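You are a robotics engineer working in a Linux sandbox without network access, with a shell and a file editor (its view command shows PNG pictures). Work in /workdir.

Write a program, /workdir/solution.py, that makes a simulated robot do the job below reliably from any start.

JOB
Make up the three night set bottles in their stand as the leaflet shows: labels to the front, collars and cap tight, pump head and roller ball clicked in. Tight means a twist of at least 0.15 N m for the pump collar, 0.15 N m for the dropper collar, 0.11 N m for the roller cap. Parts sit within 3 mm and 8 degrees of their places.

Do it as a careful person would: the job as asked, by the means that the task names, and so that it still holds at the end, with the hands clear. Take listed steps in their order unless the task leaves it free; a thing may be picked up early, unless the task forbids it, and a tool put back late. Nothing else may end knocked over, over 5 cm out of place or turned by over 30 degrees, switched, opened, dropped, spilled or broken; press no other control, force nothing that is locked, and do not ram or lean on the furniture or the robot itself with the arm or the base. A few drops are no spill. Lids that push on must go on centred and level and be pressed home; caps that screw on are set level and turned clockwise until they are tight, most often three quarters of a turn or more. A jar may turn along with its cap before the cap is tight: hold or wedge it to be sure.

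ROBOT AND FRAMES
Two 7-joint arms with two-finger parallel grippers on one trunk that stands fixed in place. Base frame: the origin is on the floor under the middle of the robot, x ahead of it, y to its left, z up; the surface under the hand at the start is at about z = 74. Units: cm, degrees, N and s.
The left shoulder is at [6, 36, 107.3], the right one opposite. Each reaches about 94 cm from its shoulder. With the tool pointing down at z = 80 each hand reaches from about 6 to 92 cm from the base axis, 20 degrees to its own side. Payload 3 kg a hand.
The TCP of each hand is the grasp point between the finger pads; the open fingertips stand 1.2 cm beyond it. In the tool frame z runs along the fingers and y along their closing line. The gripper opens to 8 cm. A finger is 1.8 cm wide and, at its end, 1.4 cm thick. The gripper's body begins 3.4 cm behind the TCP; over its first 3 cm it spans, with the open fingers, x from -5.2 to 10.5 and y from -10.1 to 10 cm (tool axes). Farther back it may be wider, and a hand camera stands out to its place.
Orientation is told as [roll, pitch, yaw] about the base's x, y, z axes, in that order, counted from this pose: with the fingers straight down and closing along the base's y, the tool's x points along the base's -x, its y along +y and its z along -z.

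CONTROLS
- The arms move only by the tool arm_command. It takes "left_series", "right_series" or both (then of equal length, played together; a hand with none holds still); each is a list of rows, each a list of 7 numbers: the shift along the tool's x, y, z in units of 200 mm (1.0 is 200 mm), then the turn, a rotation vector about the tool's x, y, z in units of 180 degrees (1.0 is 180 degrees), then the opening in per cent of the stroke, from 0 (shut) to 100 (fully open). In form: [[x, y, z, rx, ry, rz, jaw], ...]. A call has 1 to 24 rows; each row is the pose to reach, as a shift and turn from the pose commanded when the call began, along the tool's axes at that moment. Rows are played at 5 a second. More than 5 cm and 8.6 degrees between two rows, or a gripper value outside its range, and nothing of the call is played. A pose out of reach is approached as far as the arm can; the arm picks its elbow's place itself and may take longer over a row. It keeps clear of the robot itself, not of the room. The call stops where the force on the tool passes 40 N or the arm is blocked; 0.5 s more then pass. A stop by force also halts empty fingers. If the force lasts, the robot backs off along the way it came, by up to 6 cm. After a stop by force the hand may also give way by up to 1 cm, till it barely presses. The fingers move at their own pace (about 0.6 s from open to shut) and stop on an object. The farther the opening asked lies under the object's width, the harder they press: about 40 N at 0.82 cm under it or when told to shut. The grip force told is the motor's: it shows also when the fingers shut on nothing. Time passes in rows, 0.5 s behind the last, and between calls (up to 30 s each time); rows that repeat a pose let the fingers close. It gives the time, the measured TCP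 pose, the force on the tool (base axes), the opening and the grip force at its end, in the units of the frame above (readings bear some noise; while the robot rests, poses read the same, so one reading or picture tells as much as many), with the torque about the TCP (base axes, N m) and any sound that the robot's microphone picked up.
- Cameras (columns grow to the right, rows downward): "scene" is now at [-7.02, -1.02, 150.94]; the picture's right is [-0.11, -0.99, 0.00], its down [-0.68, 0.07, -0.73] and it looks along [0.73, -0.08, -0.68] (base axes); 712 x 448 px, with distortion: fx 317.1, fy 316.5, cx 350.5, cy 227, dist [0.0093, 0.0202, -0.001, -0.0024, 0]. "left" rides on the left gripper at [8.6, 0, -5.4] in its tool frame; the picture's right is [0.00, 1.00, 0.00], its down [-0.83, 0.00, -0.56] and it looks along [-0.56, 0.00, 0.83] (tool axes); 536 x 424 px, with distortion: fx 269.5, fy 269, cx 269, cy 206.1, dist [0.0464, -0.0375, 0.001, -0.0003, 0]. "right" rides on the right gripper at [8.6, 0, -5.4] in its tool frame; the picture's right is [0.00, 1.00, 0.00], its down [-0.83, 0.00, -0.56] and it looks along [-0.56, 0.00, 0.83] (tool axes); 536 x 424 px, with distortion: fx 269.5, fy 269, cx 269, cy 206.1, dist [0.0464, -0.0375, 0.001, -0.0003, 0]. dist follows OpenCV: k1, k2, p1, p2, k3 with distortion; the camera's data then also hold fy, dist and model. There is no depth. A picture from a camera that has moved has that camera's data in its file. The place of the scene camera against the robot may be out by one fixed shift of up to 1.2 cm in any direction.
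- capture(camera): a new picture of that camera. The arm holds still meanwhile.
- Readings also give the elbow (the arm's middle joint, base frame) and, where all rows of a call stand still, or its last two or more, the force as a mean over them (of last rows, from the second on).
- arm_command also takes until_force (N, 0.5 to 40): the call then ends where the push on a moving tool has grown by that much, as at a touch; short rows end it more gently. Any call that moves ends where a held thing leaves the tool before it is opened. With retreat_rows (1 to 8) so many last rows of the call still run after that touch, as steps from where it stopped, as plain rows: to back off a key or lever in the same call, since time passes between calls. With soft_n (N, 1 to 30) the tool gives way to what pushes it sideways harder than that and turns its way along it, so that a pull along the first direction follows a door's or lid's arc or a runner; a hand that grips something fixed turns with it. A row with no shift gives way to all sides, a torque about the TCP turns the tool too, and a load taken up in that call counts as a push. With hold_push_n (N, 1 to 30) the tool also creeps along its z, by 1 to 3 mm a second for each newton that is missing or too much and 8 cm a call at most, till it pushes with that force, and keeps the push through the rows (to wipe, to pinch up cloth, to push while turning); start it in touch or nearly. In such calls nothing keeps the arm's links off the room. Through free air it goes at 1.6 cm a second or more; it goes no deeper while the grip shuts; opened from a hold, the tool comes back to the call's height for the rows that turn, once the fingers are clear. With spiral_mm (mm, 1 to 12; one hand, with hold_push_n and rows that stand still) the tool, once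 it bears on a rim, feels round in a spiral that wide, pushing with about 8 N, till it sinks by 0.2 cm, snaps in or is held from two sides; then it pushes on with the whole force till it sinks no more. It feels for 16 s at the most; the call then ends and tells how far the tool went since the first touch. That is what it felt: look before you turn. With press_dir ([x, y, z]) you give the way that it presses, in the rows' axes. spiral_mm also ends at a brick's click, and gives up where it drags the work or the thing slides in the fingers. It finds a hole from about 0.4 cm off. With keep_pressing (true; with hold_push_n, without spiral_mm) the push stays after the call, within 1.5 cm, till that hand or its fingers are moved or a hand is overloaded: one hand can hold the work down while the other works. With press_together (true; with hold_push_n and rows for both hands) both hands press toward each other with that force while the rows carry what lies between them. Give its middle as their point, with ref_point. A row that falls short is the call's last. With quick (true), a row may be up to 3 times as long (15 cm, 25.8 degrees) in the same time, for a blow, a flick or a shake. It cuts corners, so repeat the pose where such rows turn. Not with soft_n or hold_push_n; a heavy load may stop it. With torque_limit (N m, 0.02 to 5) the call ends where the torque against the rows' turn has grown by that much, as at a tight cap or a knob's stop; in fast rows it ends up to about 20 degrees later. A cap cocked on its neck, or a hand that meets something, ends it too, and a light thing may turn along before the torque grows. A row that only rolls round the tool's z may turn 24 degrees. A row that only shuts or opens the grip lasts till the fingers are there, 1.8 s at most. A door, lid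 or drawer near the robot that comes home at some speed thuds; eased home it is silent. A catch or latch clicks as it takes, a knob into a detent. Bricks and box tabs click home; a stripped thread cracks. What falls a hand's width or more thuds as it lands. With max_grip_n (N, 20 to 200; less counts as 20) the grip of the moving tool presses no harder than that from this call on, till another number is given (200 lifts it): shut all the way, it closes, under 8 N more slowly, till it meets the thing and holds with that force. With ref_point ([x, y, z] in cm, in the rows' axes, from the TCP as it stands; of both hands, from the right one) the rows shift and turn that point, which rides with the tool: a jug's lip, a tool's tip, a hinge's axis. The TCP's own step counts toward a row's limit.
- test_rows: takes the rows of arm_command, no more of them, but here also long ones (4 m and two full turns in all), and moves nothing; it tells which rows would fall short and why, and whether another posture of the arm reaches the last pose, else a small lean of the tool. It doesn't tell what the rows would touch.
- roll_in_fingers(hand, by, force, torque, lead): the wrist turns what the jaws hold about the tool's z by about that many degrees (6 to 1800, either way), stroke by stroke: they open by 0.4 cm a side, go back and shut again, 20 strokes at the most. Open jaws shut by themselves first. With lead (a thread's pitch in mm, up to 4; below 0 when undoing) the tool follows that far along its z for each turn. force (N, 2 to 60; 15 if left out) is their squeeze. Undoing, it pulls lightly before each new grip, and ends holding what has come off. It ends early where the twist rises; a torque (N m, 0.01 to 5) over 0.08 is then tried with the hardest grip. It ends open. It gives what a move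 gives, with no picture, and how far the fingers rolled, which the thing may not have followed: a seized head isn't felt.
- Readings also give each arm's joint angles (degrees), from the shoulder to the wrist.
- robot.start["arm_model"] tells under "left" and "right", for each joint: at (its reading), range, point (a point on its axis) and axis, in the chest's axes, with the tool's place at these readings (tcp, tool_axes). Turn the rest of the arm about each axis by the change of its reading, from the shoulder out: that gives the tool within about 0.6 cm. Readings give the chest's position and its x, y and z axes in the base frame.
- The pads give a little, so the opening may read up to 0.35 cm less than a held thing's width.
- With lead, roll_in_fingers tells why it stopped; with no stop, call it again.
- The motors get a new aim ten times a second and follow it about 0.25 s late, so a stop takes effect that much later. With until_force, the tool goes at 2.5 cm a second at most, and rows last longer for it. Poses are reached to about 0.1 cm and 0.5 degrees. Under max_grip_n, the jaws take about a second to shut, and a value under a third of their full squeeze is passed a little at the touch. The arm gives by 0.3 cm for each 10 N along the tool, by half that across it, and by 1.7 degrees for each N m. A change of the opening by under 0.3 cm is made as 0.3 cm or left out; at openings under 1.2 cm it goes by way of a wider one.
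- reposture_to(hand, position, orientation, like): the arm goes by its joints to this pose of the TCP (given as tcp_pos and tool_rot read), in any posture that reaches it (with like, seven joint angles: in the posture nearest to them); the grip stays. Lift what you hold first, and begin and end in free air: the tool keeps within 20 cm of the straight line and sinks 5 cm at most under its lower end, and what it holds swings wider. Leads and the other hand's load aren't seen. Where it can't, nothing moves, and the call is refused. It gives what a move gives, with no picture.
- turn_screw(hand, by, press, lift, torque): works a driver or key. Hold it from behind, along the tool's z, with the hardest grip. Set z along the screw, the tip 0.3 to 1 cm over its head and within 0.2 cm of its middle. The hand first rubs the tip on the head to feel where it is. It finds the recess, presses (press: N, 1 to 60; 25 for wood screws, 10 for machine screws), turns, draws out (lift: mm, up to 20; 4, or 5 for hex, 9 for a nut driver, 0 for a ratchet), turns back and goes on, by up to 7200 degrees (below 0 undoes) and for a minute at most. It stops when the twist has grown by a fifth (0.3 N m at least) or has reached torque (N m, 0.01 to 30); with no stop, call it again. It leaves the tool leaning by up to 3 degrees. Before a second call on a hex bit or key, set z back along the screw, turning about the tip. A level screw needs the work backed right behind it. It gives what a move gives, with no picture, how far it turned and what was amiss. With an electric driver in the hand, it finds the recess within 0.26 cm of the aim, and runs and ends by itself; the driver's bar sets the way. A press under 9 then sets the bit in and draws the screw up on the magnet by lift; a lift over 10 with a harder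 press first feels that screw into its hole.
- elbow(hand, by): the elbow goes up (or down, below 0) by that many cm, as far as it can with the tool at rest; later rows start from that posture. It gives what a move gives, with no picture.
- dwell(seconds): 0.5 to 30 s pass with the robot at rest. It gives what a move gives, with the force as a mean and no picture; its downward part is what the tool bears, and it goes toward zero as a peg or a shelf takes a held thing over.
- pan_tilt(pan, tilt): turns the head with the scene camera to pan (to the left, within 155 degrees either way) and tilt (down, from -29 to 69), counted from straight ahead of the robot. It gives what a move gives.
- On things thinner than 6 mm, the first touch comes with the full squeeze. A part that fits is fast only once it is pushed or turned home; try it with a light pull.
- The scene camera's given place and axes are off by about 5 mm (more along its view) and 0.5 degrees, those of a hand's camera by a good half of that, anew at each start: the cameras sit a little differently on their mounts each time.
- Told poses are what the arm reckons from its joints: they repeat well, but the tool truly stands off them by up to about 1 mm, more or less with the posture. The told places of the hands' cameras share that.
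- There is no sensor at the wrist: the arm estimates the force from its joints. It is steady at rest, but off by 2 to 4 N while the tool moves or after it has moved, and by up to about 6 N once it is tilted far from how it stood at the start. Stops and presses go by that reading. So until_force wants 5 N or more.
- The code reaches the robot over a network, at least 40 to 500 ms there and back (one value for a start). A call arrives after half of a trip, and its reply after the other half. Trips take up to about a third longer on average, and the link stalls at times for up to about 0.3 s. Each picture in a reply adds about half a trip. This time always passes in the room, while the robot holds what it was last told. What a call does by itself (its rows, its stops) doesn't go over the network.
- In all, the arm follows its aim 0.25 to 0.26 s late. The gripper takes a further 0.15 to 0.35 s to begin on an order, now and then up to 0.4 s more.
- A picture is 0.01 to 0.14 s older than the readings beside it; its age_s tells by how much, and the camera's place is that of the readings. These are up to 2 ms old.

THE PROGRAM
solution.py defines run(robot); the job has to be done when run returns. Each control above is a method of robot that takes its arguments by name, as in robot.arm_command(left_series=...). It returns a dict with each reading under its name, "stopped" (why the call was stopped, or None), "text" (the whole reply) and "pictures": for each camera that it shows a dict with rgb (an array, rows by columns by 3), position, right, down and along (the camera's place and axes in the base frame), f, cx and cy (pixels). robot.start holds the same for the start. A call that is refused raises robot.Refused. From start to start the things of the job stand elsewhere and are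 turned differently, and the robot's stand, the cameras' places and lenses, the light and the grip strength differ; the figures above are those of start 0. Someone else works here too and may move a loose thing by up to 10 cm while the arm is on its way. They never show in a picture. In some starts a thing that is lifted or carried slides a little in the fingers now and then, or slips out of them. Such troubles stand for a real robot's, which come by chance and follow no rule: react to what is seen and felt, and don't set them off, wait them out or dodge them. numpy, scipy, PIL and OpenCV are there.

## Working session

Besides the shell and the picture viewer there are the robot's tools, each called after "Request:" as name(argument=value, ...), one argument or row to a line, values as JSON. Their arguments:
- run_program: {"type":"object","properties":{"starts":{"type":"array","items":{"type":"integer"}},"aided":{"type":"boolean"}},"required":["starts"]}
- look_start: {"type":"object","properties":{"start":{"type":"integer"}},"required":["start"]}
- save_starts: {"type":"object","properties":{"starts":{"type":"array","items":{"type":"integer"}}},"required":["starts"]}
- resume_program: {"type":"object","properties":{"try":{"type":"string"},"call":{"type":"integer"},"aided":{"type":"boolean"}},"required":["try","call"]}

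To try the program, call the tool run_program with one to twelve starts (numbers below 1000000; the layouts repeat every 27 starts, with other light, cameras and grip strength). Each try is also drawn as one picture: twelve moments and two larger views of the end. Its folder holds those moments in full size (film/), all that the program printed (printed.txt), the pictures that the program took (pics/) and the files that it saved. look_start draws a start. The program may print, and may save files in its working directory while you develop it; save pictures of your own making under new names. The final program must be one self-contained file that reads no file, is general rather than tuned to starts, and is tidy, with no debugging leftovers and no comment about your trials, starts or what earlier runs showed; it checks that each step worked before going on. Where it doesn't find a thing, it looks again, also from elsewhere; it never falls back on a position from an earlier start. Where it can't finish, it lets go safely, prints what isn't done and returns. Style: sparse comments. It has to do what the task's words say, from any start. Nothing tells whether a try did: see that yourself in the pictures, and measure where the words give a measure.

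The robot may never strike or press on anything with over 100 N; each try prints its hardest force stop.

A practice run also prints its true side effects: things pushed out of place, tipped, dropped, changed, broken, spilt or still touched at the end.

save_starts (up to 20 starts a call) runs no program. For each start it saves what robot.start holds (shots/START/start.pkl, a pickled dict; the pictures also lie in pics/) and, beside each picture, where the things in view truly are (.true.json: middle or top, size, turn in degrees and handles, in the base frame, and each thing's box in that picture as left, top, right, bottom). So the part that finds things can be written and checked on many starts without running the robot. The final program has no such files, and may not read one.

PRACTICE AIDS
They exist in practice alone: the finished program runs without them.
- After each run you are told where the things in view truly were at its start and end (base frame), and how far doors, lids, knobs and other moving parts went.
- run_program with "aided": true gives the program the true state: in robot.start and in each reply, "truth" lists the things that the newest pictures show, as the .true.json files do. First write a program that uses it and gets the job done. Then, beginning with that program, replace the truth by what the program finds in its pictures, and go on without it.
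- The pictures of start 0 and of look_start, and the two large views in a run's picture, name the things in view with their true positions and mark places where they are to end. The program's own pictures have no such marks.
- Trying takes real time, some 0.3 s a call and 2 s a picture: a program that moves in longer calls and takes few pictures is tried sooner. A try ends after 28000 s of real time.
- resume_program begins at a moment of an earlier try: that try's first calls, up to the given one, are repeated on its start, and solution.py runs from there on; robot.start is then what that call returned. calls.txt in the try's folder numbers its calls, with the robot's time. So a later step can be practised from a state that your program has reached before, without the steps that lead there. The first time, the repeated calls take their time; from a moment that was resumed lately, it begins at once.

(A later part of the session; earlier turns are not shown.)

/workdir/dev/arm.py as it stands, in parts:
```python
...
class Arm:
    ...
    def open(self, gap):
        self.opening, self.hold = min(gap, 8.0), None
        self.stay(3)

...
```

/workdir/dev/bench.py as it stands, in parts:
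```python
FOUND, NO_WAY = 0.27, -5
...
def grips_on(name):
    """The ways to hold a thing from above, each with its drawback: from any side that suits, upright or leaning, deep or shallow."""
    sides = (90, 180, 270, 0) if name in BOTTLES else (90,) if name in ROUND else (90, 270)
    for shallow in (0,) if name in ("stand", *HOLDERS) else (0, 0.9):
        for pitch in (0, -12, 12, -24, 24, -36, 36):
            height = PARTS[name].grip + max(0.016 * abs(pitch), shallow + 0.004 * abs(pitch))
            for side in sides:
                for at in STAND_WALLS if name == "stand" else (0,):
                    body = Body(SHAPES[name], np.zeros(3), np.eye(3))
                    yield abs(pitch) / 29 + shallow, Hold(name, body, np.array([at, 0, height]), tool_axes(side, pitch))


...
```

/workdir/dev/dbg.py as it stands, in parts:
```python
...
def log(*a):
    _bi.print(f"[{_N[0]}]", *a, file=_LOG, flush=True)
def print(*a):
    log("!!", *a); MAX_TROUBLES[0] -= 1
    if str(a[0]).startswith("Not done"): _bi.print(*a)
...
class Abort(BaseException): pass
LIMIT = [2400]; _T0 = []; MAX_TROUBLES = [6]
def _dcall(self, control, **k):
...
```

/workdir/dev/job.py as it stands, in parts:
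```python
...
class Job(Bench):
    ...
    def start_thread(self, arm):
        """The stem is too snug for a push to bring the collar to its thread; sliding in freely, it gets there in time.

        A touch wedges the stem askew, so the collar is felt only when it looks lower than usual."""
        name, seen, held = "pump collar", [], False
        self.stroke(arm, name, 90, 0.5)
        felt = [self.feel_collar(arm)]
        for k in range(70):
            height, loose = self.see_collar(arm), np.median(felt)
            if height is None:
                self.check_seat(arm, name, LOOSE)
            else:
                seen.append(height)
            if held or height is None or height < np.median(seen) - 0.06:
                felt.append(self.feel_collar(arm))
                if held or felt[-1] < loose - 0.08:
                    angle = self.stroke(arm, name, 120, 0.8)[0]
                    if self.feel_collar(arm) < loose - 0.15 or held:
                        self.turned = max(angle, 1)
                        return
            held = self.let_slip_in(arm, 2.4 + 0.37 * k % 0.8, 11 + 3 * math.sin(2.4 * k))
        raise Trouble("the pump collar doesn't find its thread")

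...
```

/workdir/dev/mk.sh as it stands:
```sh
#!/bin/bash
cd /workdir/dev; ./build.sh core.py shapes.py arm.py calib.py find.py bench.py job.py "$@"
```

```bash
cd /workdir; for r in 67 68 69 70 71 72 73 74 75 76; do echo -n "$r $(grep -h 'sits pump stem' runs/089_start$r/log.txt | tail -1 | grep -o 'y-\?[0-9.]* t[0-9]*' | tail -1) $(grep -h 'sits lotion' runs/089_start$r/log.txt | tail -1 | grep -o 'y-\?[0-9.]* t[0-9]*' | tail -1):"; grep -h -- '-- see_collar\|-- let_slip_in\|-- feel_c\|-- stroke' runs/089_start$r/log.txt | head -34 | awk '/let_slip/{printf " [%s]",$5} /see_collar/{printf " %s%s",$6,($7<85.3?"L":"")} /feel_c/{printf " f"} /stroke pump/{printf " T"}' | cut -c1-170; echo; done | grep -v '^$'; grep -B3 -A22 -m3 'see_collar' runs/089_start76/log.txt | tail -16 | cut -c1-150
```

```text
67 y-91.0 t3 y-86.0 t0: T f 12.5 [11.0] 0.0 [13.0] 14.0 [8.0] 21.0 [13.4] 12.5 [10.5] 14.5 [9.4] 0.0L f [13.9] 15.0 [8.3] 21.0 [12.0] 13.5 [12.1] 2.0L f [8.3] 4.5 [13.9] 18.5 [9.5] 4.0L f [10.4
68 y-91.0 t3 y-91.0 t0: T f 17.5 [11.0] 5.0 [13.0] 18.0 [8.0] 2.5 [13.4] 16.5 [10.5] 16.5 [9.4] 0.0 f [13.9] 14.0 f [8.3] 1.5 f [12.0] 16.5L f [12.1] 9.0 [8.3] 18.0 [13.9] 10.5L f T f
69 y-87.0 t3 y-87.0 t0: T f 14.5 [11.0] 2.0 [13.0] 17.0 [8.0] 18.5 [13.4] 12.0 [10.5] 21.0L f [9.4] 4.5 [13.9] 14.0 [8.3] 21.0 f [12.0] 12.5 f [12.1] 1.0 [8.3] 10.0 [13.9] 0.5 [9.5] 11.5 [10.4]
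70 y-87.0 t3 y-87.0 t0: T f 12.5 [11.0] 2.0 [13.0] 17.0 [8.0] 21.0 [13.4] 19.5 [10.5] 17.5 [9.4] 14.0 [13.9] 7.5 [8.3] 15.5L f [12.0] 4.0 [12.1] 18.0 [8.3] 6.5 [13.9] 1.0 [9.5] 10.0L f T f T
71 y-74.0 t2 y-87.0 t0: T f 18.0 [11.0] 7.5 [13.0] 19.5L f [8.0] 1.0 [13.4] 21.0 [10.5] 10.5 [9.4] 20.5 [13.9] 14.0 [8.3] 21.0L f [12.0] 11.5 [12.1] 1.0 [8.3] 11.0 [13.9] 2.5L f [9.5] 0.0 [10.4
72 y-90.0 t2 y-90.0 t0: T f 15.5 [11.0] 2.0 [13.0] 13.0 [8.0] 18.0 [13.4] 10.5 [10.5] 20.5 [9.4] 7.0L f T f T T T T T T T
73 y-91.0 t1 y-90.0 t0: T f 18.5 [11.0] 0.0 [13.0] 14.0L f [8.0] 18.0 [13.4] 8.5L f T f T T T T T T T
74 y-93.0 t3 y-94.0 t0: T f 17.5 [11.0] 10.0 [13.0] 0.5 [8.0] 9.5 [13.4] 1.0 [10.5] 13.0 [9.4] 21.0L f [13.9] 13.5 [8.3] 16.5 [12.0] 5.0L f T f [12.1] 2.0 [8.3] 12.0 [13.9] 1.5 [9.5] 9.5L f
75 y-90.0 t3 y-90.0 t0: T f 18.5 [11.0] 5.0 [13.0] 18.0L f [8.0] 0.5 [13.4] 18.5 [10.5] 3.0 [9.4] 14.0 [13.9] 3.5 [8.3] 9.5L f T f T T T T T T T T
76 y-90.0 t2 y-90.0 t0: T f 14.5 [11.0] 1.0 [13.0] 14.0L f T f [8.0] 18.0L [13.4] 7.5 [10.5] 19.5L f [9.4] 4.0 [13.9] 18.0 [8.3] 2.5 [12.0] 13.5L f T f [12.1] 0.0 [8.3] 12.0 [13.9] 15.0
[298]   591s l arm_1  p[62.95 -2.28 88.76] r[0.0, -0.1, -0.5] F[-0.9, 0.0, 0.6] Tz-0.05 g4.16/0.1
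[299]   594s l arm_9  p[63.02 -2.24 89.93] r[0.2, 0.2, 51.2] F[-2.4, 0.3, 1.1] Tz-0.2 g4.16/0.0
[300]   597s l arm_6 {'until_force': 10} p[62.94 -2.28 85.73] r[-0.2, -0.1, 51.0] F[-2.5, 0.8, 1.2] Tz-0.12 g4.16/0.1
[301]   598s l arm_2  p[62.94 -2.3  85.42] r[-0.2, -0.1, 51.0] F[-1.9, 1.1, 1.0] Tz-0.12 g4.16/0.2
[302]   600s l arm_4 {'max_grip_n': 33} p[62.94 -2.3  85.42] r[-0.2, -0.1, 51.0] F[-1.9, 1.1, 0.9] Tz-0.11 g3.12/30.1
[303]   602s l arm_3  p[63.04 -2.39 85.33] r[-0.4, -0.2, 51.0] F[-3.8, 3.3, 10.1] Tz-0.09 g3.12/30.2
[304]   606s l arm_18 {'torque_limit': 0.8} p[63.04 -2.3  85.34] r[0.4, -0.4, -68.7] F[-3.1, 2.2, 10.4] Tz-0.01 g3.12/30.2
[305]   608s l arm_2  p[63.   -2.28 85.34] r[0.3, -0.5, -68.7] F[-1.3, 0.5, 3.0] Tz-0.05 g3.12/30.2
[306]   610s l arm_3  p[62.9  -2.26 85.17] r[-0.1, -0.3, -68.7] F[-2.1, 0.8, 0.3] Tz-0.02 g4.24/0.0
[306] -- stroke pump collar (120, 0.8) 120 False Tz -0.01  before: true [63.1, -2.3, 85.4] y72.0 t1
[307]   611s l arm_2  p[62.91 -2.3  89.18] r[-0.1, -0.3, -68.8] F[-1.7, 0.3, 0.0] Tz0.04 g4.24/0.1
[308]   614s l arm_12  p[63.01 -2.36 91.02] r[-0.1, -0.1, -0.4] F[-0.9, 0.4, 0.0] Tz-0.09 g4.24/0.0
[309]   616s l arm_2  p[62.98 -2.26 88.9 ] r[0.1, 0.1, -0.5] F[-1.2, 0.5, 0.6] Tz0.02 g2.12/0.1
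[310]   617s l arm_2  p[62.94 -2.25 88.21] r[0.1, 0.1, -0.5] F[-1.8, 0.6, 1.2] Tz-0.04 g1.8/0.1
[311]   621s l arm_21 {'until_force': 6} p[63.01 -2.3  87.44] r[0.0, -0.1, -0.5] F[-2.7, 1.2, 1.8] Tz-0.05 g1.8/0.1 stopped in row 14 (left hand): the
[312]   623s l arm_6  p[62.92 -2.33 87.44] r[0.0, -0.1, -0.5] F[-2.0, 1.2, 1.3] Tz-0.08 g1.8/0.1
```

```bash
cd /workdir/dev; sed -i 's/2.4 + 0.37 \* k % 0.8/2.35 + 0.21 * k % 0.55/' job.py; sed -i 's/LIMIT = \[2400\]/LIMIT = [2700]/; s/MAX_TROUBLES = \[6\]/MAX_TROUBLES = [8]/' dbg.py; python3 t33.py | tail -8; python3 t18.py 7 21 23 | cut -c1-300; ./mk.sh dbg.py
```

```text
  stroke pump collar (150, 0.32) 150.0 False
  stroke pump collar (150, 0.32) 150.0 False
  stroke pump collar (150, 0.32) 150.0 False
  stroke pump collar (150, 0.32) 150.0 False
  stroke pump collar (np.float64(140.0), 0.32) 140.0 False
  stroke pump collar (70, 0.32) 43.0 True
  stroke pump collar (70, 0.32) 3.0 True
ok 227
7 [ 80. -10.] -9.7 -> [-13.   3.] 2.5 r 1.0 0/0 |l0.9 -77/0>-90 |r0.5 80/-12>90 ASIDE [75.843  7.554 74.4  ] 0.6 -13/-12 |l0.8 -90/0>-90 |l1.0 -1/0>0 |l1.0 -1/0>0 S150 |l0.8 -111/0>-180 |r0.5 -5/-12>45 |r0.8 -5/0>60 S100 |r0.9 10/0>-30 |r1.0 -5/0>30 S150
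21 [81.9 -8.4] -13.5 -> [-15.   4.] 4.1 r 0.7 70/0 |l0.9 -84/0>-90 |r0.5 80/-12>90 |l0.3 -110/0>-90 |l0.7 7/0>-0 |l1.0 7/0>-0 S150 |l0.9 62/0>-0 |r0.9 -5/0>-45 |r0.8 -5/0>60 S100 |r0.9 10/0>-30 |r1.0 -5/0>30 S150
23 [80.  5.] -3.9 -> [-8. -2.] 4.0 l 0.6 0/-12 |l0.9 -76/0>-90 |r0.5 59/-12>90 |l0.8 -102/0>-90 |l1.0 0/0>0 |l1.0 -0/0>0 S150 |l0.9 70/0>0 |r0.9 4/0>-45 |r0.8 -11/0>60 S100 |r0.9 34/0>-30 |r1.0 -26/0>30 S150
4.7328901290893555
```

```bash
cd /workdir/dev; sed -i 's|abs(pitch) / 29|abs(pitch) / 28|' bench.py; python3 t18.py 7 21 23 0 | cut -c1-300; ./mk.sh dbg.py; cp ../solution.py /workdir/dev/old/sol_091.py
```

```text
7 [ 80. -10.] -9.7 -> [-13.   3.] 2.5 r 1.0 0/0 |l0.9 -77/0>-90 |r0.5 80/-12>90 ASIDE [75.843  7.554 74.4  ] 0.6 -13/-12 |l0.8 -90/0>-90 |l1.0 -1/0>0 |l1.0 -1/0>0 S150 |l0.8 -111/0>-180 |r0.5 -5/0>-45 |r0.8 -5/0>60 S100 |r0.9 10/0>-30 |r1.0 -5/0>30 S150
21 [81.9 -8.4] -13.5 -> [-15.   4.] 4.1 r 0.7 70/0 |l0.9 -84/0>-90 |r0.5 80/-12>90 |l0.3 -110/0>-90 |l0.7 7/0>-0 |l1.0 7/0>-0 S150 |l0.9 62/0>-0 |r0.9 -5/0>-45 |r0.8 -5/0>60 S100 |r0.9 10/0>-30 |r1.0 -5/0>30 S150
23 [80.  5.] -3.9 -> [-8. -2.] 4.0 l 0.6 0/-12 |l0.9 -76/0>-90 |r0.5 59/-12>90 |l0.8 -102/0>-90 |l1.0 0/0>0 |l1.0 -0/0>0 S150 |l0.9 70/0>0 |r0.9 4/0>-45 |r0.8 -11/0>60 S100 |r0.9 34/0>-30 |r1.0 -26/0>30 S150
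0 [73.5 -5.7] -1.3 -> [-7.  0.] 4.2 r 1.0 -7/0 |l0.9 -72/0>-97 |r0.5 69/-12>83 |l0.8 -98/0>-97 |l1.0 4/0>-7 |l1.0 4/0>-7 S150 |l0.8 -106/0>-187 |r0.9 -1/0>38 |r0.9 -1/0>53 S95 |r0.9 -1/0>23 |r1.0 -16/0>23 S150
3.953725576400757
```

Request:
run_program(
  starts=[78,79,80,81,82,83,84,85,86,87,88,89],
  aided=true,
)

```text
start 78: the program ran to its end; ended at 1702 s after 1110 calls; force stops 0; side effects: none; picture: runs/091_start78/film.png
truly, at the start (base frame, cm): bottle stand middle [70.3, 10.5, 75.4], turned -91.0 degrees; lotion bottle middle [76.0, 39.5, 79.4], turned -76.0 degrees; serum bottle middle [77.2, -11.6, 78.4], turned -109.0 degrees; eye gel bottle middle [76.0, 29.0, 78.0], turned -102.0 degrees; pump stem middle [76.5, 46.0, 79.8], turned -90.0 degrees; dropper pipette middle [77.9, -28.6, 79.2], turned -89.0 degrees; pump collar middle [69.0, 42.0, 75.3], turned -90.0 degrees; pump head middle [69.2, 32.8, 75.3], turned -20.0 degrees; dropper collar middle [70.2, -15.2, 75.3], turned -89.0 degrees; roller ball middle [70.9, -28.6, 75.7], turned -89.0 degrees; roller cap middle [74.3, -21.1, 76.0], turned -89.0 degrees; left serum tray middle [73.0, 36.5, 78.2], turned -90.0 degrees
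truly, at the end (base frame, cm): bottle stand middle [68.4, 8.4, 75.4], turned -91.0 degrees; lotion bottle middle [68.4, 14.8, 79.8], turned -89.0 degrees; serum bottle middle [68.3, 8.4, 78.8], turned -93.0 degrees; eye gel bottle middle [68.3, 2.4, 78.4], turned -91.0 degrees; pump stem middle [68.6, 14.8, 82.2], turned 109.0 degrees; dropper pipette middle [68.3, 8.4, 81.4], turned -47.0 degrees; pump collar middle [68.4, 14.8, 84.5], turned 42.0 degrees; pump head middle [67.8, 14.8, 87.2], turned -91.0 degrees; dropper collar middle [68.3, 8.4, 82.5], turned 137.0 degrees; roller cap middle [68.3, 2.4, 82.4], turned 149.0 degrees; left serum tray middle [73.0, 36.5, 78.2], turned -90.0 degrees

start 79: the program ran to its end; ended at 1253 s after 773 calls; force stops 0; side effects: none; picture: runs/091_start79/film.png
truly, at the start (base frame, cm): bottle stand middle [73.1, -6.0, 75.4], turned -90.0 degrees; lotion bottle middle [76.9, 22.4, 79.4], turned -80.0 degrees; serum bottle middle [76.6, -25.7, 78.4], turned -102.0 degrees; eye gel bottle middle [76.1, 11.9, 78.0], turned -106.0 degrees; pump stem middle [77.8, 28.9, 79.8], turned -94.0 degrees; dropper pipette middle [79.4, -42.4, 79.2], turned -82.0 degrees; pump collar middle [70.1, 25.4, 75.3], turned -94.0 degrees; pump head middle [69.7, 16.2, 75.3], turned -24.0 degrees; dropper collar middle [70.1, -30.1, 75.3], turned -82.0 degrees; roller ball middle [72.4, -43.4, 75.7], turned -82.0 degrees; roller cap middle [74.9, -35.5, 76.0], turned -82.0 degrees; left serum tray middle [73.7, 19.6, 78.2], turned -94.0 degrees; right serum tray middle [74.6, -33.5, 77.3], turned -82.0 degrees
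truly, at the end (base frame, cm): bottle stand middle [66.2, -4.8, 75.4], turned -89.0 degrees; lotion bottle middle [66.1, 1.6, 79.8], turned -91.0 degrees; serum bottle middle [66.2, -4.8, 78.8], turned -91.0 degrees; eye gel bottle middle [66.2, -10.8, 78.4], turned -90.0 degrees; pump stem middle [66.2, 1.5, 82.2], turned -175.0 degrees; dropper pipette middle [66.2, -4.9, 81.4], turned -36.0 degrees; pump collar middle [66.1, 1.6, 84.5], turned 82.0 degrees; pump head middle [65.4, 1.5, 87.2], turned -90.0 degrees; dropper collar middle [66.2, -4.8, 82.5], turned 158.0 degrees; roller cap middle [66.2, -10.8, 82.4], turned 128.0 degrees; right serum tray middle [74.6, -33.5, 77.3], turned -82.0 degrees

start 80: the program ran to its end; ended at 1280 s after 743 calls; force stops 0; side effects: none; picture: runs/091_start80/film.png
truly, at the start (base frame, cm): bottle stand middle [72.0, -6.0, 75.4], turned -84.0 degrees; lotion bottle middle [76.0, 24.5, 79.4], turned -76.0 degrees; serum bottle middle [76.1, -25.1, 78.4], turned -106.0 degrees; eye gel bottle middle [76.0, 14.0, 78.0], turned -102.0 degrees; pump stem middle [76.5, 31.0, 79.8], turned -90.0 degrees; dropper pipette middle [77.8, -42.0, 79.2], turned -86.0 degrees; pump collar middle [69.0, 27.0, 75.3], turned -90.0 degrees; pump head middle [69.3, 17.8, 75.3], turned -20.0 degrees; dropper collar middle [69.3, -29.1, 75.3], turned -86.0 degrees; roller ball middle [70.8, -42.5, 75.7], turned -86.0 degrees; roller cap middle [73.8, -34.8, 76.0], turned -86.0 degrees; left serum tray middle [73.0, 21.5, 78.2], turned -90.0 degrees; right serum tray middle [73.6, -32.8, 77.3], turned -86.0 degrees
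truly, at the end (base frame, cm): bottle stand middle [67.0, -3.9, 75.4], turned -84.0 degrees; lotion bottle middle [66.3, 2.4, 79.8], turned -84.0 degrees; serum bottle middle [67.0, -3.9, 78.8], turned -85.0 degrees; eye gel bottle middle [67.7, -9.9, 78.4], turned -85.0 degrees; pump stem middle [66.4, 2.4, 82.2], turned 170.0 degrees; dropper pipette middle [67.0, -3.9, 81.4], turned -119.0 degrees; pump collar middle [66.3, 2.4, 84.5], turned 80.0 degrees; pump head middle [65.6, 2.4, 87.2], turned -85.0 degrees; dropper collar middle [67.0, -3.9, 82.5], turned 149.0 degrees; roller cap middle [67.7, -9.9, 82.4], turned 54.0 degrees; right serum tray middle [73.6, -32.8, 77.3], turned -86.0 degrees

start 81: the program ran to its end; ended at 1151 s after 722 calls; force stops 0; side effects: none; picture: runs/091_start81/film.png
truly, at the start (base frame, cm): bottle stand middle [73.5, -5.7, 75.4], turned -97.0 degrees; lotion bottle middle [76.3, 23.4, 79.4], turned -72.0 degrees; serum bottle middle [77.0, -25.6, 78.4], turned -111.0 degrees; eye gel bottle middle [76.9, 13.0, 78.0], turned -98.0 degrees; pump stem middle [76.4, 30.0, 79.8], turned -86.0 degrees; dropper pipette middle [77.1, -42.6, 79.2], turned -91.0 degrees; pump collar middle [69.1, 25.5, 75.3], turned -86.0 degrees; pump head middle [70.0, 16.3, 75.3], turned -16.0 degrees; dropper collar middle [69.9, -28.9, 75.3], turned -91.0 degrees; roller ball middle [70.1, -42.4, 75.7], turned -91.0 degrees; roller cap middle [73.8, -35.0, 76.0], turned -91.0 degrees; left serum tray middle [73.5, 20.3, 78.2], turned -86.0 degrees; right serum tray middle [73.9, -33.0, 77.3], turned -91.0 degrees
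truly, at the end (base frame, cm): bottle stand middle [64.5, -7.8, 75.4], turned -94.0 degrees; lotion bottle middle [64.9, -1.4, 79.8], turned -95.0 degrees; serum bottle middle [64.5, -7.8, 78.8], turned -94.0 degrees; eye gel bottle middle [64.1, -13.8, 78.4], turned -94.0 degrees; pump stem middle [65.0, -1.5, 82.2], turned 135.0 degrees; dropper pipette middle [64.5, -7.8, 81.4], turned -49.0 degrees; pump collar middle [64.9, -1.4, 84.5], turned 35.0 degrees; pump head middle [64.2, -1.4, 87.2], turned -94.0 degrees; dropper collar middle [64.5, -7.8, 82.5], turned 137.0 degrees; roller cap middle [64.1, -13.8, 82.4], turned 144.0 degrees; right serum tray middle [73.8, -33.0, 77.3], turned -91.0 degrees

start 82: the program ran to its end; ended at 1566 s after 871 calls; force stops 0; side effects: none; picture: runs/091_start82/film.png
truly, at the start (base frame, cm): bottle stand middle [75.2, -6.2, 75.4], turned -91.0 degrees; lotion bottle middle [76.0, 24.5, 79.4], turned -76.0 degrees; serum bottle middle [79.9, -27.4, 78.4], turned -122.0 degrees; eye gel bottle middle [76.0, 14.0, 78.0], turned -102.0 degrees; pump stem middle [76.5, 31.0, 79.8], turned -90.0 degrees; dropper pipette middle [76.8, -44.1, 79.2], turned -102.0 degrees; pump collar middle [69.0, 27.0, 75.3], turned -90.0 degrees; pump head middle [69.3, 17.8, 75.3], turned -20.0 degrees; dropper collar middle [72.3, -29.3, 75.3], turned -102.0 degrees; roller ball middle [69.9, -42.6, 75.7], turned -102.0 degrees; roller cap middle [75.0, -36.0, 76.0], turned -102.0 degrees; right serum tray middle [75.4, -34.1, 77.3], turned -102.0 degrees; left serum tray middle [73.0, 21.5, 78.2], turned -90.0 degrees
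truly, at the end (base frame, cm): bottle stand middle [67.4, -4.1, 75.4], turned -92.0 degrees; lotion bottle middle [67.6, 2.3, 79.8], turned -90.0 degrees; serum bottle middle [67.4, -4.1, 78.8], turned -93.0 degrees; eye gel bottle middle [67.2, -10.1, 78.4], turned -93.0 degrees; pump stem middle [67.7, 2.3, 82.2], turned -71.0 degrees; dropper pipette middle [67.3, -4.2, 81.4], turned -60.0 degrees; pump collar middle [67.6, 2.3, 84.5], turned 156.0 degrees; pump head middle [66.9, 2.3, 87.2], turned -92.0 degrees; dropper collar middle [67.4, -4.1, 82.5], turned 124.0 degrees; roller cap middle [67.2, -10.1, 82.4], turned 150.0 degrees; right serum tray middle [75.4, -34.1, 77.3], turned -102.0 degrees

start 83: the program ran to its end; ended at 1871 s after 1260 calls; force stops 0; side effects: none; picture: runs/091_start83/film.png
truly, at the start (base frame, cm): bottle stand middle [77.3, 10.1, 75.4], turned -94.0 degrees; lotion bottle middle [81.0, 39.5, 79.4], turned -76.0 degrees; serum bottle middle [80.6, -11.7, 78.4], turned -108.0 degrees; eye gel bottle middle [81.0, 29.0, 78.0], turned -102.0 degrees; pump stem middle [81.5, 46.0, 79.8], turned -90.0 degrees; dropper pipette middle [81.6, -28.7, 79.2], turned -88.0 degrees; pump collar middle [74.0, 42.0, 75.3], turned -90.0 degrees; pump head middle [74.3, 32.8, 75.3], turned -20.0 degrees; dropper collar middle [73.7, -15.4, 75.3], turned -88.0 degrees; roller ball middle [74.6, -28.9, 75.7], turned -88.0 degrees; roller cap middle [77.9, -21.3, 76.0], turned -88.0 degrees; left serum tray middle [78.0, 36.5, 78.2], turned -90.0 degrees; right serum tray middle [77.8, -19.3, 77.3], turned -88.0 degrees
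truly, at the end (base frame, cm): bottle stand middle [70.4, 5.2, 75.4], turned -94.0 degrees; lotion bottle middle [70.9, 11.6, 79.8], turned -92.0 degrees; serum bottle middle [70.4, 5.2, 78.8], turned -94.0 degrees; eye gel bottle middle [70.0, -0.8, 78.4], turned -94.0 degrees; pump stem middle [71.0, 11.5, 82.2], turned 52.0 degrees; dropper pipette middle [70.5, 5.2, 81.4], turned -42.0 degrees; pump collar middle [70.9, 11.6, 84.5], turned 169.0 degrees; pump head middle [70.2, 11.6, 87.2], turned -95.0 degrees; dropper collar middle [70.4, 5.2, 82.5], turned 142.0 degrees; roller cap middle [70.0, -0.8, 82.4], turned 148.0 degrees; left serum tray middle [78.0, 36.5, 78.2], turned -90.0 degrees

start 84: the program ran to its end; ended at 1241 s after 718 calls; force stops 0; side effects: none; picture: runs/091_start84/film.png
truly, at the start (base frame, cm): bottle stand middle [72.9, 4.2, 75.4], turned -95.0 degrees; lotion bottle middle [76.0, 34.5, 79.4], turned -76.0 degrees; serum bottle middle [77.2, -14.7, 78.4], turned -104.0 degrees; eye gel bottle middle [76.0, 24.0, 78.0], turned -102.0 degrees; pump stem middle [76.5, 41.0, 79.8], turned -90.0 degrees; dropper pipette middle [79.5, -31.6, 79.2], turned -84.0 degrees; pump collar middle [69.0, 37.0, 75.3], turned -90.0 degrees; pump head middle [69.3, 27.8, 75.3], turned -20.0 degrees; dropper collar middle [70.6, -19.0, 75.3], turned -84.0 degrees; roller ball middle [72.6, -32.3, 75.7], turned -84.0 degrees; roller cap middle [75.2, -24.5, 76.0], turned -84.0 degrees; right serum tray middle [75.0, -22.5, 77.3], turned -84.0 degrees
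truly, at the end (base frame, cm): bottle stand middle [72.9, 4.2, 75.4], turned -95.0 degrees; lotion bottle middle [73.5, 10.5, 79.8], turned -95.0 degrees; serum bottle middle [72.9, 4.2, 78.8], turned -96.0 degrees; eye gel bottle middle [72.4, -1.8, 78.4], turned -95.0 degrees; pump stem middle [73.6, 10.5, 82.2], turned 159.0 degrees; dropper pipette middle [72.9, 4.1, 81.4], turned -36.0 degrees; pump collar middle [73.5, 10.5, 84.5], turned 59.0 degrees; pump head middle [72.8, 10.6, 87.2], turned -96.0 degrees; dropper collar middle [72.9, 4.2, 82.5], turned 128.0 degrees; roller cap middle [72.4, -1.8, 82.4], turned 141.0 degrees; left serum tray middle [73.0, 31.5, 78.2], turned -90.0 degrees

start 85: the program ran to its end; ended at 1569 s after 827 calls; force stops 0; side effects: none; picture: runs/091_start85/film.png
truly, at the start (base frame, cm): bottle stand middle [73.7, -6.0, 75.4], turned -92.0 degrees; lotion bottle middle [77.2, 22.6, 79.4], turned -80.0 degrees; serum bottle middle [76.4, -25.6, 78.4], turned -110.0 degrees; eye gel bottle middle [76.5, 12.2, 78.0], turned -106.0 degrees; pump stem middle [78.2, 29.1, 79.8], turned -94.0 degrees; dropper pipette middle [76.9, -42.6, 79.2], turned -90.0 degrees; pump collar middle [70.4, 25.6, 75.3], turned -94.0 degrees; pump head middle [70.0, 16.4, 75.3], turned -24.0 degrees; dropper collar middle [69.4, -29.1, 75.3], turned -90.0 degrees; roller ball middle [69.9, -42.6, 75.7], turned -90.0 degrees; roller cap middle [73.4, -35.1, 76.0], turned -90.0 degrees; right serum tray middle [73.4, -33.1, 77.3], turned -90.0 degrees; left serum tray middle [74.0, 19.8, 78.2], turned -94.0 degrees
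truly, at the end (base frame, cm): bottle stand middle [65.7, -5.0, 75.4], turned -94.0 degrees; lotion bottle middle [66.1, 1.4, 79.8], turned -93.0 degrees; serum bottle middle [65.6, -5.0, 78.8], turned -95.0 degrees; eye gel bottle middle [65.2, -11.0, 78.4], turned -95.0 degrees; pump stem middle [66.2, 1.4, 82.2], turned -152.0 degrees; dropper pipette middle [65.7, -5.0, 81.4], turned -58.0 degrees; pump collar middle [66.1, 1.4, 84.5], turned 81.0 degrees; pump head middle [65.5, 1.4, 87.2], turned -95.0 degrees; dropper collar middle [65.6, -5.0, 82.5], turned 137.0 degrees; roller cap middle [65.2, -11.0, 82.4], turned 145.0 degrees; right serum tray middle [73.4, -33.1, 77.3], turned -90.0 degrees

start 86: the program ran to its end; ended at 1964 s after 1248 calls; force stops 0; side effects: none; picture: runs/091_start86/film.png
truly, at the start (base frame, cm): bottle stand middle [73.5, 4.0, 75.4], turned -88.0 degrees; lotion bottle middle [77.5, 33.8, 79.4], turned -82.0 degrees; serum bottle middle [77.1, -13.9, 78.4], turned -108.0 degrees; eye gel bottle middle [76.4, 23.4, 78.0], turned -108.0 degrees; pump stem middle [78.6, 40.2, 79.8], turned -96.0 degrees; dropper pipette middle [78.2, -30.9, 79.2], turned -88.0 degrees; pump collar middle [70.8, 37.0, 75.3], turned -96.0 degrees; pump head middle [70.1, 27.8, 75.3], turned -26.0 degrees; dropper collar middle [70.2, -17.7, 75.3], turned -88.0 degrees; roller ball middle [71.2, -31.1, 75.7], turned -88.0 degrees; roller cap middle [74.4, -23.5, 76.0], turned -88.0 degrees; right serum tray middle [74.3, -21.5, 77.3], turned -88.0 degrees; left serum tray middle [74.2, 31.1, 78.2], turned -96.0 degrees
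truly, at the end (base frame, cm): bottle stand middle [70.5, 4.0, 75.4], turned -89.0 degrees; lotion bottle middle [70.4, 10.4, 79.8], turned -90.0 degrees; serum bottle middle [70.5, 4.1, 78.8], turned -90.0 degrees; eye gel bottle middle [70.6, -1.9, 78.4], turned -89.0 degrees; pump stem middle [70.5, 10.4, 82.2], turned -85.0 degrees; dropper pipette middle [70.5, 4.1, 81.4], turned -42.0 degrees; pump collar middle [70.4, 10.4, 84.5], turned 47.0 degrees; pump head middle [69.7, 10.4, 87.2], turned -90.0 degrees; dropper collar middle [70.5, 4.1, 82.5], turned 142.0 degrees; roller cap middle [70.6, -1.9, 82.4], turned 64.0 degrees; left serum tray middle [74.2, 31.1, 78.2], turned -96.0 degrees

start 87: the program ran to its end; ended at 1388 s after 890 calls; force stops 0; side effects: none; picture: runs/091_start87/film.png
truly, at the start (base frame, cm): bottle stand middle [78.5, -5.5, 75.4], turned -84.0 degrees; lotion bottle middle [81.0, 24.5, 79.4], turned -76.0 degrees; serum bottle middle [82.8, -24.9, 78.4], turned -118.0 degrees; eye gel bottle middle [81.0, 14.0, 78.0], turned -102.0 degrees; pump stem middle [81.5, 31.0, 79.8], turned -90.0 degrees; dropper pipette middle [81.1, -41.8, 79.2], turned -98.0 degrees; pump collar middle [74.0, 27.0, 75.3], turned -90.0 degrees; pump head middle [74.3, 17.8, 75.3], turned -20.0 degrees; dropper collar middle [75.4, -27.4, 75.3], turned -98.0 degrees; roller ball middle [74.1, -40.9, 75.7], turned -98.0 degrees; roller cap middle [78.6, -33.9, 76.0], turned -98.0 degrees; right serum tray middle [78.9, -31.9, 77.3], turned -98.0 degrees
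truly, at the end (base frame, cm): bottle stand middle [66.5, -3.5, 75.4], turned -84.0 degrees; lotion bottle middle [65.9, 2.9, 79.8], turned -83.0 degrees; serum bottle middle [66.5, -3.5, 78.8], turned -84.0 degrees; eye gel bottle middle [67.2, -9.4, 78.4], turned -86.0 degrees; pump stem middle [66.0, 2.9, 82.2], turned -76.0 degrees; dropper pipette middle [66.5, -3.5, 81.4], turned -139.0 degrees; pump collar middle [65.9, 2.9, 84.5], turned 87.0 degrees; pump head middle [65.2, 2.9, 87.2], turned -87.0 degrees; dropper collar middle [66.5, -3.5, 82.5], turned 140.0 degrees; roller cap middle [67.2, -9.4, 82.4], turned 68.0 degrees

start 88: the program ran to its end; ended at 1640 s after 1120 calls; force stops 0; side effects: none; picture: runs/091_start88/film.png
truly, at the start (base frame, cm): bottle stand middle [80.0, -10.0, 75.4], turned -90.0 degrees; lotion bottle middle [82.1, 19.4, 79.4], turned -77.0 degrees; serum bottle middle [81.3, -30.2, 78.4], turned -100.0 degrees; eye gel bottle middle [81.9, 8.9, 78.0], turned -103.0 degrees; pump stem middle [82.7, 25.9, 79.8], turned -91.0 degrees; dropper pipette middle [84.8, -46.8, 79.2], turned -80.0 degrees; pump collar middle [75.1, 22.0, 75.3], turned -91.0 degrees; pump head middle [75.2, 12.8, 75.3], turned -21.0 degrees; dropper collar middle [75.0, -34.9, 75.3], turned -80.0 degrees; roller ball middle [77.9, -48.1, 75.7], turned -80.0 degrees; roller cap middle [80.0, -40.1, 76.0], turned -80.0 degrees; left serum tray middle [79.0, 16.5, 78.2], turned -91.0 degrees
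truly, at the end (base frame, cm): bottle stand middle [66.0, -5.0, 75.4], turned -90.0 degrees; lotion bottle middle [66.0, 1.4, 79.8], turned -89.0 degrees; serum bottle middle [66.0, -5.0, 78.8], turned -91.0 degrees; eye gel bottle middle [66.0, -11.1, 78.4], turned -90.0 degrees; pump stem middle [66.2, 1.3, 82.2], turned 120.0 degrees; dropper pipette middle [66.0, -5.1, 81.4], turned -39.0 degrees; pump collar middle [66.0, 1.4, 84.5], turned -27.0 degrees; pump head middle [65.4, 1.4, 87.2], turned -91.0 degrees; dropper collar middle [66.0, -5.0, 82.5], turned 151.0 degrees; roller cap middle [66.0, -11.1, 82.4], turned 58.0 degrees; right serum tray middle [79.7, -38.1, 77.3], turned -80.0 degrees

start 89: the program ran to its end; ended at 1344 s after 795 calls; force stops 0; side effects: none; picture: runs/091_start89/film.png
truly, at the start (base frame, cm): bottle stand middle [75.0, -5.0, 75.4], turned -90.0 degrees; lotion bottle middle [76.7, 24.4, 79.4], turned -79.0 degrees; serum bottle middle [77.2, -27.5, 78.4], turned -112.0 degrees; eye gel bottle middle [76.2, 13.9, 78.0], turned -105.0 degrees; pump stem middle [77.5, 30.8, 79.8], turned -93.0 degrees; dropper pipette middle [77.2, -44.5, 79.2], turned -92.0 degrees; pump collar middle [69.8, 27.2, 75.3], turned -93.0 degrees; pump head middle [69.6, 18.0, 75.3], turned -23.0 degrees; dropper collar middle [70.1, -30.8, 75.3], turned -92.0 degrees; roller ball middle [70.2, -44.3, 75.7], turned -92.0 degrees; roller cap middle [73.9, -36.9, 76.0], turned -92.0 degrees; right serum tray middle [74.0, -34.9, 77.3], turned -92.0 degrees; left serum tray middle [73.5, 21.5, 78.2], turned -93.0 degrees
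truly, at the end (base frame, cm): bottle stand middle [66.5, -5.2, 75.4], turned -90.0 degrees; lotion bottle middle [66.4, 1.1, 79.8], turned -90.0 degrees; serum bottle middle [66.4, -5.3, 78.8], turned -90.0 degrees; eye gel bottle middle [66.5, -11.2, 78.4], turned -91.0 degrees; pump stem middle [66.6, 1.1, 82.2], turned -150.0 degrees; dropper pipette middle [66.4, -5.3, 81.4], turned -52.0 degrees; pump collar middle [66.4, 1.1, 84.5], turned 109.0 degrees; pump head middle [65.8, 1.1, 87.2], turned -91.0 degrees; dropper collar middle [66.4, -5.3, 82.5], turned 140.0 degrees; roller cap middle [66.5, -11.2, 82.4], turned 57.0 degrees; right serum tray middle [74.0, -34.9, 77.3], turned -92.0 degrees
```

```bash
cd /workdir
for d in runs/091_start*; do echo "${d#runs/091_} slips $(grep -c -- '-- let_slip_in' $d/log.txt) snaps $(grep -c 'heard.*snap' $d/log.txt) lvl $(grep -c '== level_cap' $d/log.txt) again $(grep -c '== press_again' $d/log.txt) | $(grep -h -- '-- stroke' $d/log.txt | grep ' True ' | sed 's/.*stroke \([a-z]\)[a-z]* [a-z]* (.*) \([-0-9]*\) True Tz \([-0-9.]*\).*/\1\2:\3/' | tr '\n' ' ') | $(grep -h -- '-- turn_home' $d/log.txt | grep -o '[TF][a-z]* turned.*' | sed 's/rue turned //' | tr '\n' ' ')"; grep -h '!!' $d/log.txt | cut -c1-110; done; cat runs/091_start*/log.txt | grep -o 'heard: [a-z ]*' | sort | uniq -c
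```

```text
start78 slips 34 snaps 2 lvl 0 again 0 | p4:0.13 p26:0.09 p12:0.08 d62:0.15 d44:0.04 d67:0.11 d28:0.0 d57:0.04 d26:0.13 d6:0.05 r4:0.0 r4:0.09  | T902 T1001 T937 
start79 slips 8 snaps 2 lvl 0 again 0 | p17:-0.09 p26:-0.04 p4:-0.12 d38:0.22 d6:0.24 r48:0.22 r6:0.34  | T907 T913 T914 
start80 slips 8 snaps 2 lvl 0 again 0 | p26:0.03 p5:0.16 d44:0.11 d53:0.14 d22:0.13 r3:0.08 r6:0.1  | T892 T989 T939 
start81 slips 3 snaps 2 lvl 0 again 0 | p32:-0.11 p3:-0.1 d51:0.29 d3:0.34 r10:0.37 r55:0.35 r7:0.29  | T895 T924 T1001 
[40] !! the stand has moved
start82 slips 16 snaps 2 lvl 0 again 0 | p33:-0.08 p11:-0.04 d64:0.19 d5:0.03 r43:0.1 r22:0.02  | T903 T939 T924 
[574] !! the dropper collar has moved
[582] !! the dropper collar is no longer where it was
start83 slips 53 snaps 2 lvl 0 again 0 | p42:0.01 p3:-0.08 d43:0.13 d4:0.18 r40:0.29 r5:0.1  | T906 T917 T904 
start84 slips 5 snaps 2 lvl 0 again 0 | p25:0.11 p8:0.13 d36:-0.04 d8:-0.04 r41:-0.08 r11:0.02  | T894 T914 T912 
[589] !! the roller cap has moved
[597] !! the roller cap is no longer where it was
start85 slips 11 snaps 2 lvl 0 again 0 | p10:-0.08 p29:-0.09 p6:-0.11 d7:-0.16 d46:-0.21 d24:-0.13 r32:-0.08 r11:-0.02  | T905 T930 T903 
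[45] !! the stand slipped out of the fingers
[210] !! the pump collar is no longer where it was
start86 slips 48 snaps 2 lvl 0 again 0 | p31:0.11 p13:0.0 d7:0.11 d7:-0.05 d2:0.12 r52:0.14 r24:0.03  | T904 T996 T937 
start87 slips 15 snaps 2 lvl 0 again 0 | p26:-0.05 p6:-0.19 d39:0.06 d4:0.16 r27:0.01 r10:0.04  | T893 T913 T897 
start88 slips 32 snaps 2 lvl 0 again 0 | p12:0.15 p26:0.15 p4:0.09 p10:0.02 d46:-0.05 d14:0.04 r5:0.04 r4:0.0  | T983 T928 T939 
[109] !! the serum bottle slipped out of the fingers
[119] !! the serum bottle is no longer where it was
start89 slips 11 snaps 2 lvl 0 again 0 | p23:0.21 p29:0.26 p2:0.26 d54:0.07 d2:-0.02 r51:0.14 r4:0.19  | T913 T926 T915 
[40] !! the stand has moved
     24 heard: snap stopped in row 
```

View /workdir/runs/091_start81/film.png

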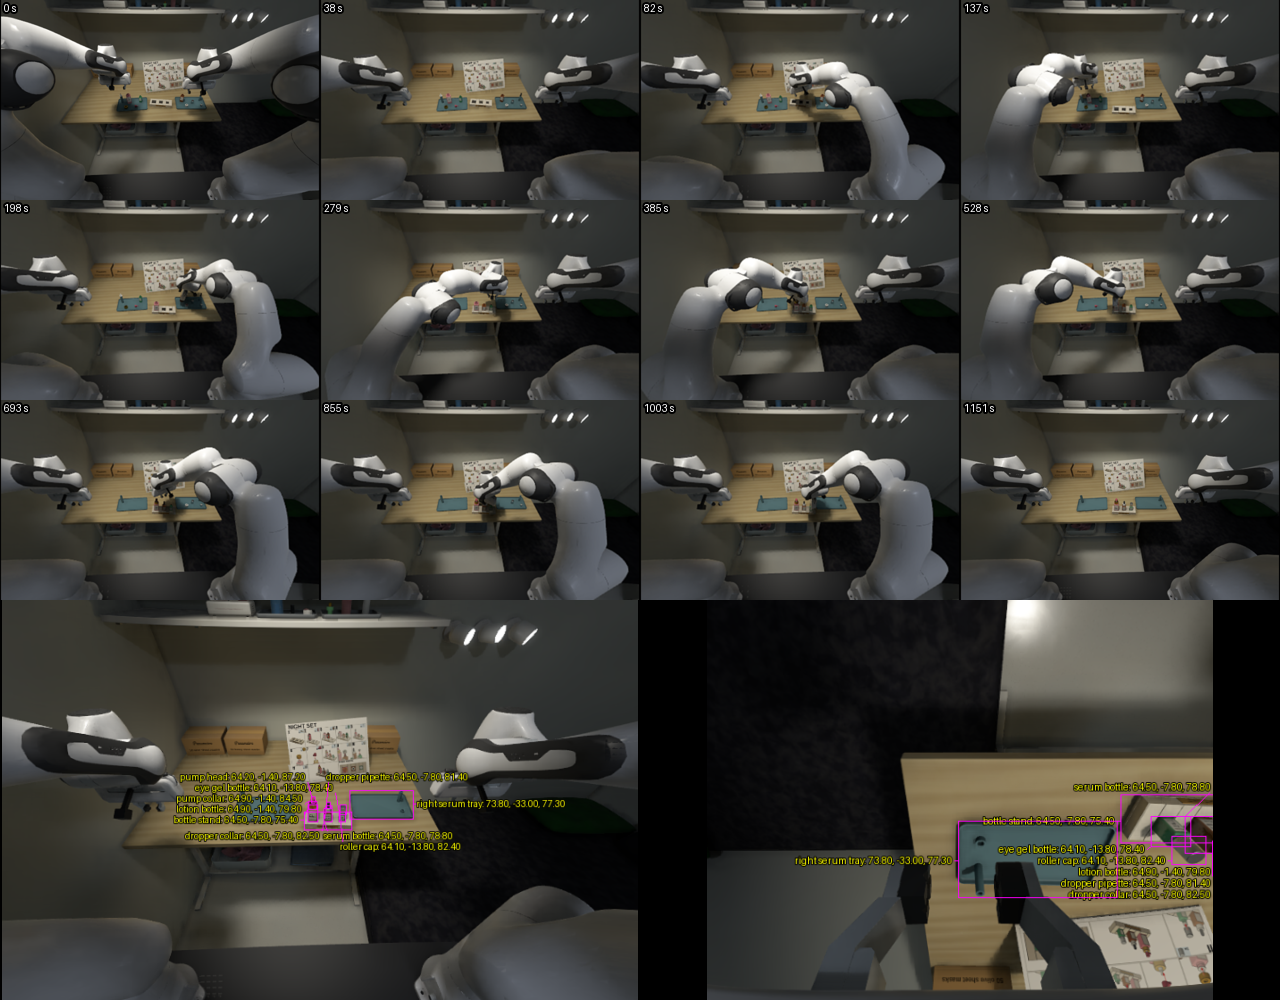

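```bash
cd /workdir; cat > dev/s5.py <<'E'
import re,glob,sys
for d in sorted(glob.glob(f'/workdir/runs/{sys.argv[1]}_start*')):
    T=open(d+'/log.txt').read(); out=[]
    for n,b in (('pump collar','lotion bottle'),('dropper collar','serum bottle'),('roller cap','eye gel bottle')):
        S=re.findall(r'-- stroke '+n+r' \(.*?\) (-?\d+) (\w+) Tz (\S+).* y(\S+) t',T); end=float(re.findall(r'\n  '+n+r' \[.*\] y(\S+)',T)[-1])
        Y=[float(s[3]) for s in S]+[end]; k=next(i for i,s in enumerate(S) if s[1]=='True' and i>2)
        out.append(n[0]+': '+' '.join(f"{s[0]}{'*'*(s[1]=='True')}>{(Y[i]-Y[i+1]+30)%360-30:.0f}" for i,s in enumerate(S) if i>=k-1))
    print(d[-2:],' | '.join(out))
E
python3 dev/s5.py 091; grep -h "torque_limit" runs/091_start78/log.txt | grep -i 'stopped' | tail -3 | cut -c1-420
```

```text
78 p: 141>3 4*>22 26*>5 12*>-3 | d: 100>62 62*>43 44*>71 70>67 67*>69 70>70 70>28 28*>2 57*>1 26*>0 6*>0 | r: 69>0 4*>0 4*>0
79 p: 140>14 17*>26 26*>3 4*>1 | d: 70>38 38*>5 6*>0 | r: 111>43 48*>1 6*>0
80 p: 140>26 26*>5 5*>0 | d: 70>42 44*>4 53*>1 22*>0 | r: 70>-1 3*>1 6*>0
81 p: 140>32 32*>3 3*>1 | d: 70>41 51*>-1 3*>0 | r: 70>1 10*>-1 55*>1 7*>0
82 p: 139>27 33*>8 11*>-3 | d: 70>43 64*>0 5*>0 | r: 110>36 43*>5 22*>0
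83 p: 140>42 42*>3 3*>-2 | d: 70>36 43*>1 4*>0 | r: 110>38 40*>0 5*>0
84 p: 140>26 25*>8 8*>-2 | d: 70>37 36*>6 8*>-1 | r: 111>38 41*>3 11*>0
85 p: 141>10 10*>28 29*>4 6*>-3 | d: 84>45 46*>4 24*>0 | r: 111>33 32*>3 11*>0
86 p: 139>30 31*>10 13*>1 | d: 70>0 7*>3 70>2 7*>-1 2*>0 | r: 109>40 52*>-3 24*>0
87 p: 139>26 26*>2 6*>-3 | d: 70>39 39*>2 4*>-1 | r: 111>22 27*>6 10*>0
88 p: 140>11 12*>23 26*>16 70>0 4*>0 10*>-3 | d: 70>43 46*>1 14*>0 | r: 70>-3 5*>0 4*>0
89 p: 141>21 23*>27 29*>0 2*>0 | d: 70>40 54*>0 2*>0 | r: 109>41 51*>0 4*>0
[947]   1420s r arm_24 {'torque_limit': 0.32} p[68.49  8.35 84.06] r[-0.1, 0.3, 139.6] F[-0.7, -2.0, 2.8] Tz0.05 g2.52/31.8 stopped in row 3 (right hand): the torque grew by the amount asked; the commanded pose is now the measured one
[1077]   1646s r arm_24 {'torque_limit': 0.32} p[68.47  2.52 84.35] r[0.0, 0.0, 97.8] F[0.8, -1.7, 1.8] Tz0.0 g2.27/30.5 stopped in row 3 (right hand): the torque grew by the amount asked; the commanded pose is now the measured one
[1085]   1656s r arm_24 {'torque_limit': 0.32} p[68.45  2.45 84.34] r[0.1, 0.1, 97.6] F[0.1, -1.6, 1.3] Tz0.09 g2.27/31.1 stopped in row 3 (right hand): the torque grew by the amount asked; the commanded pose is now the measured one
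```

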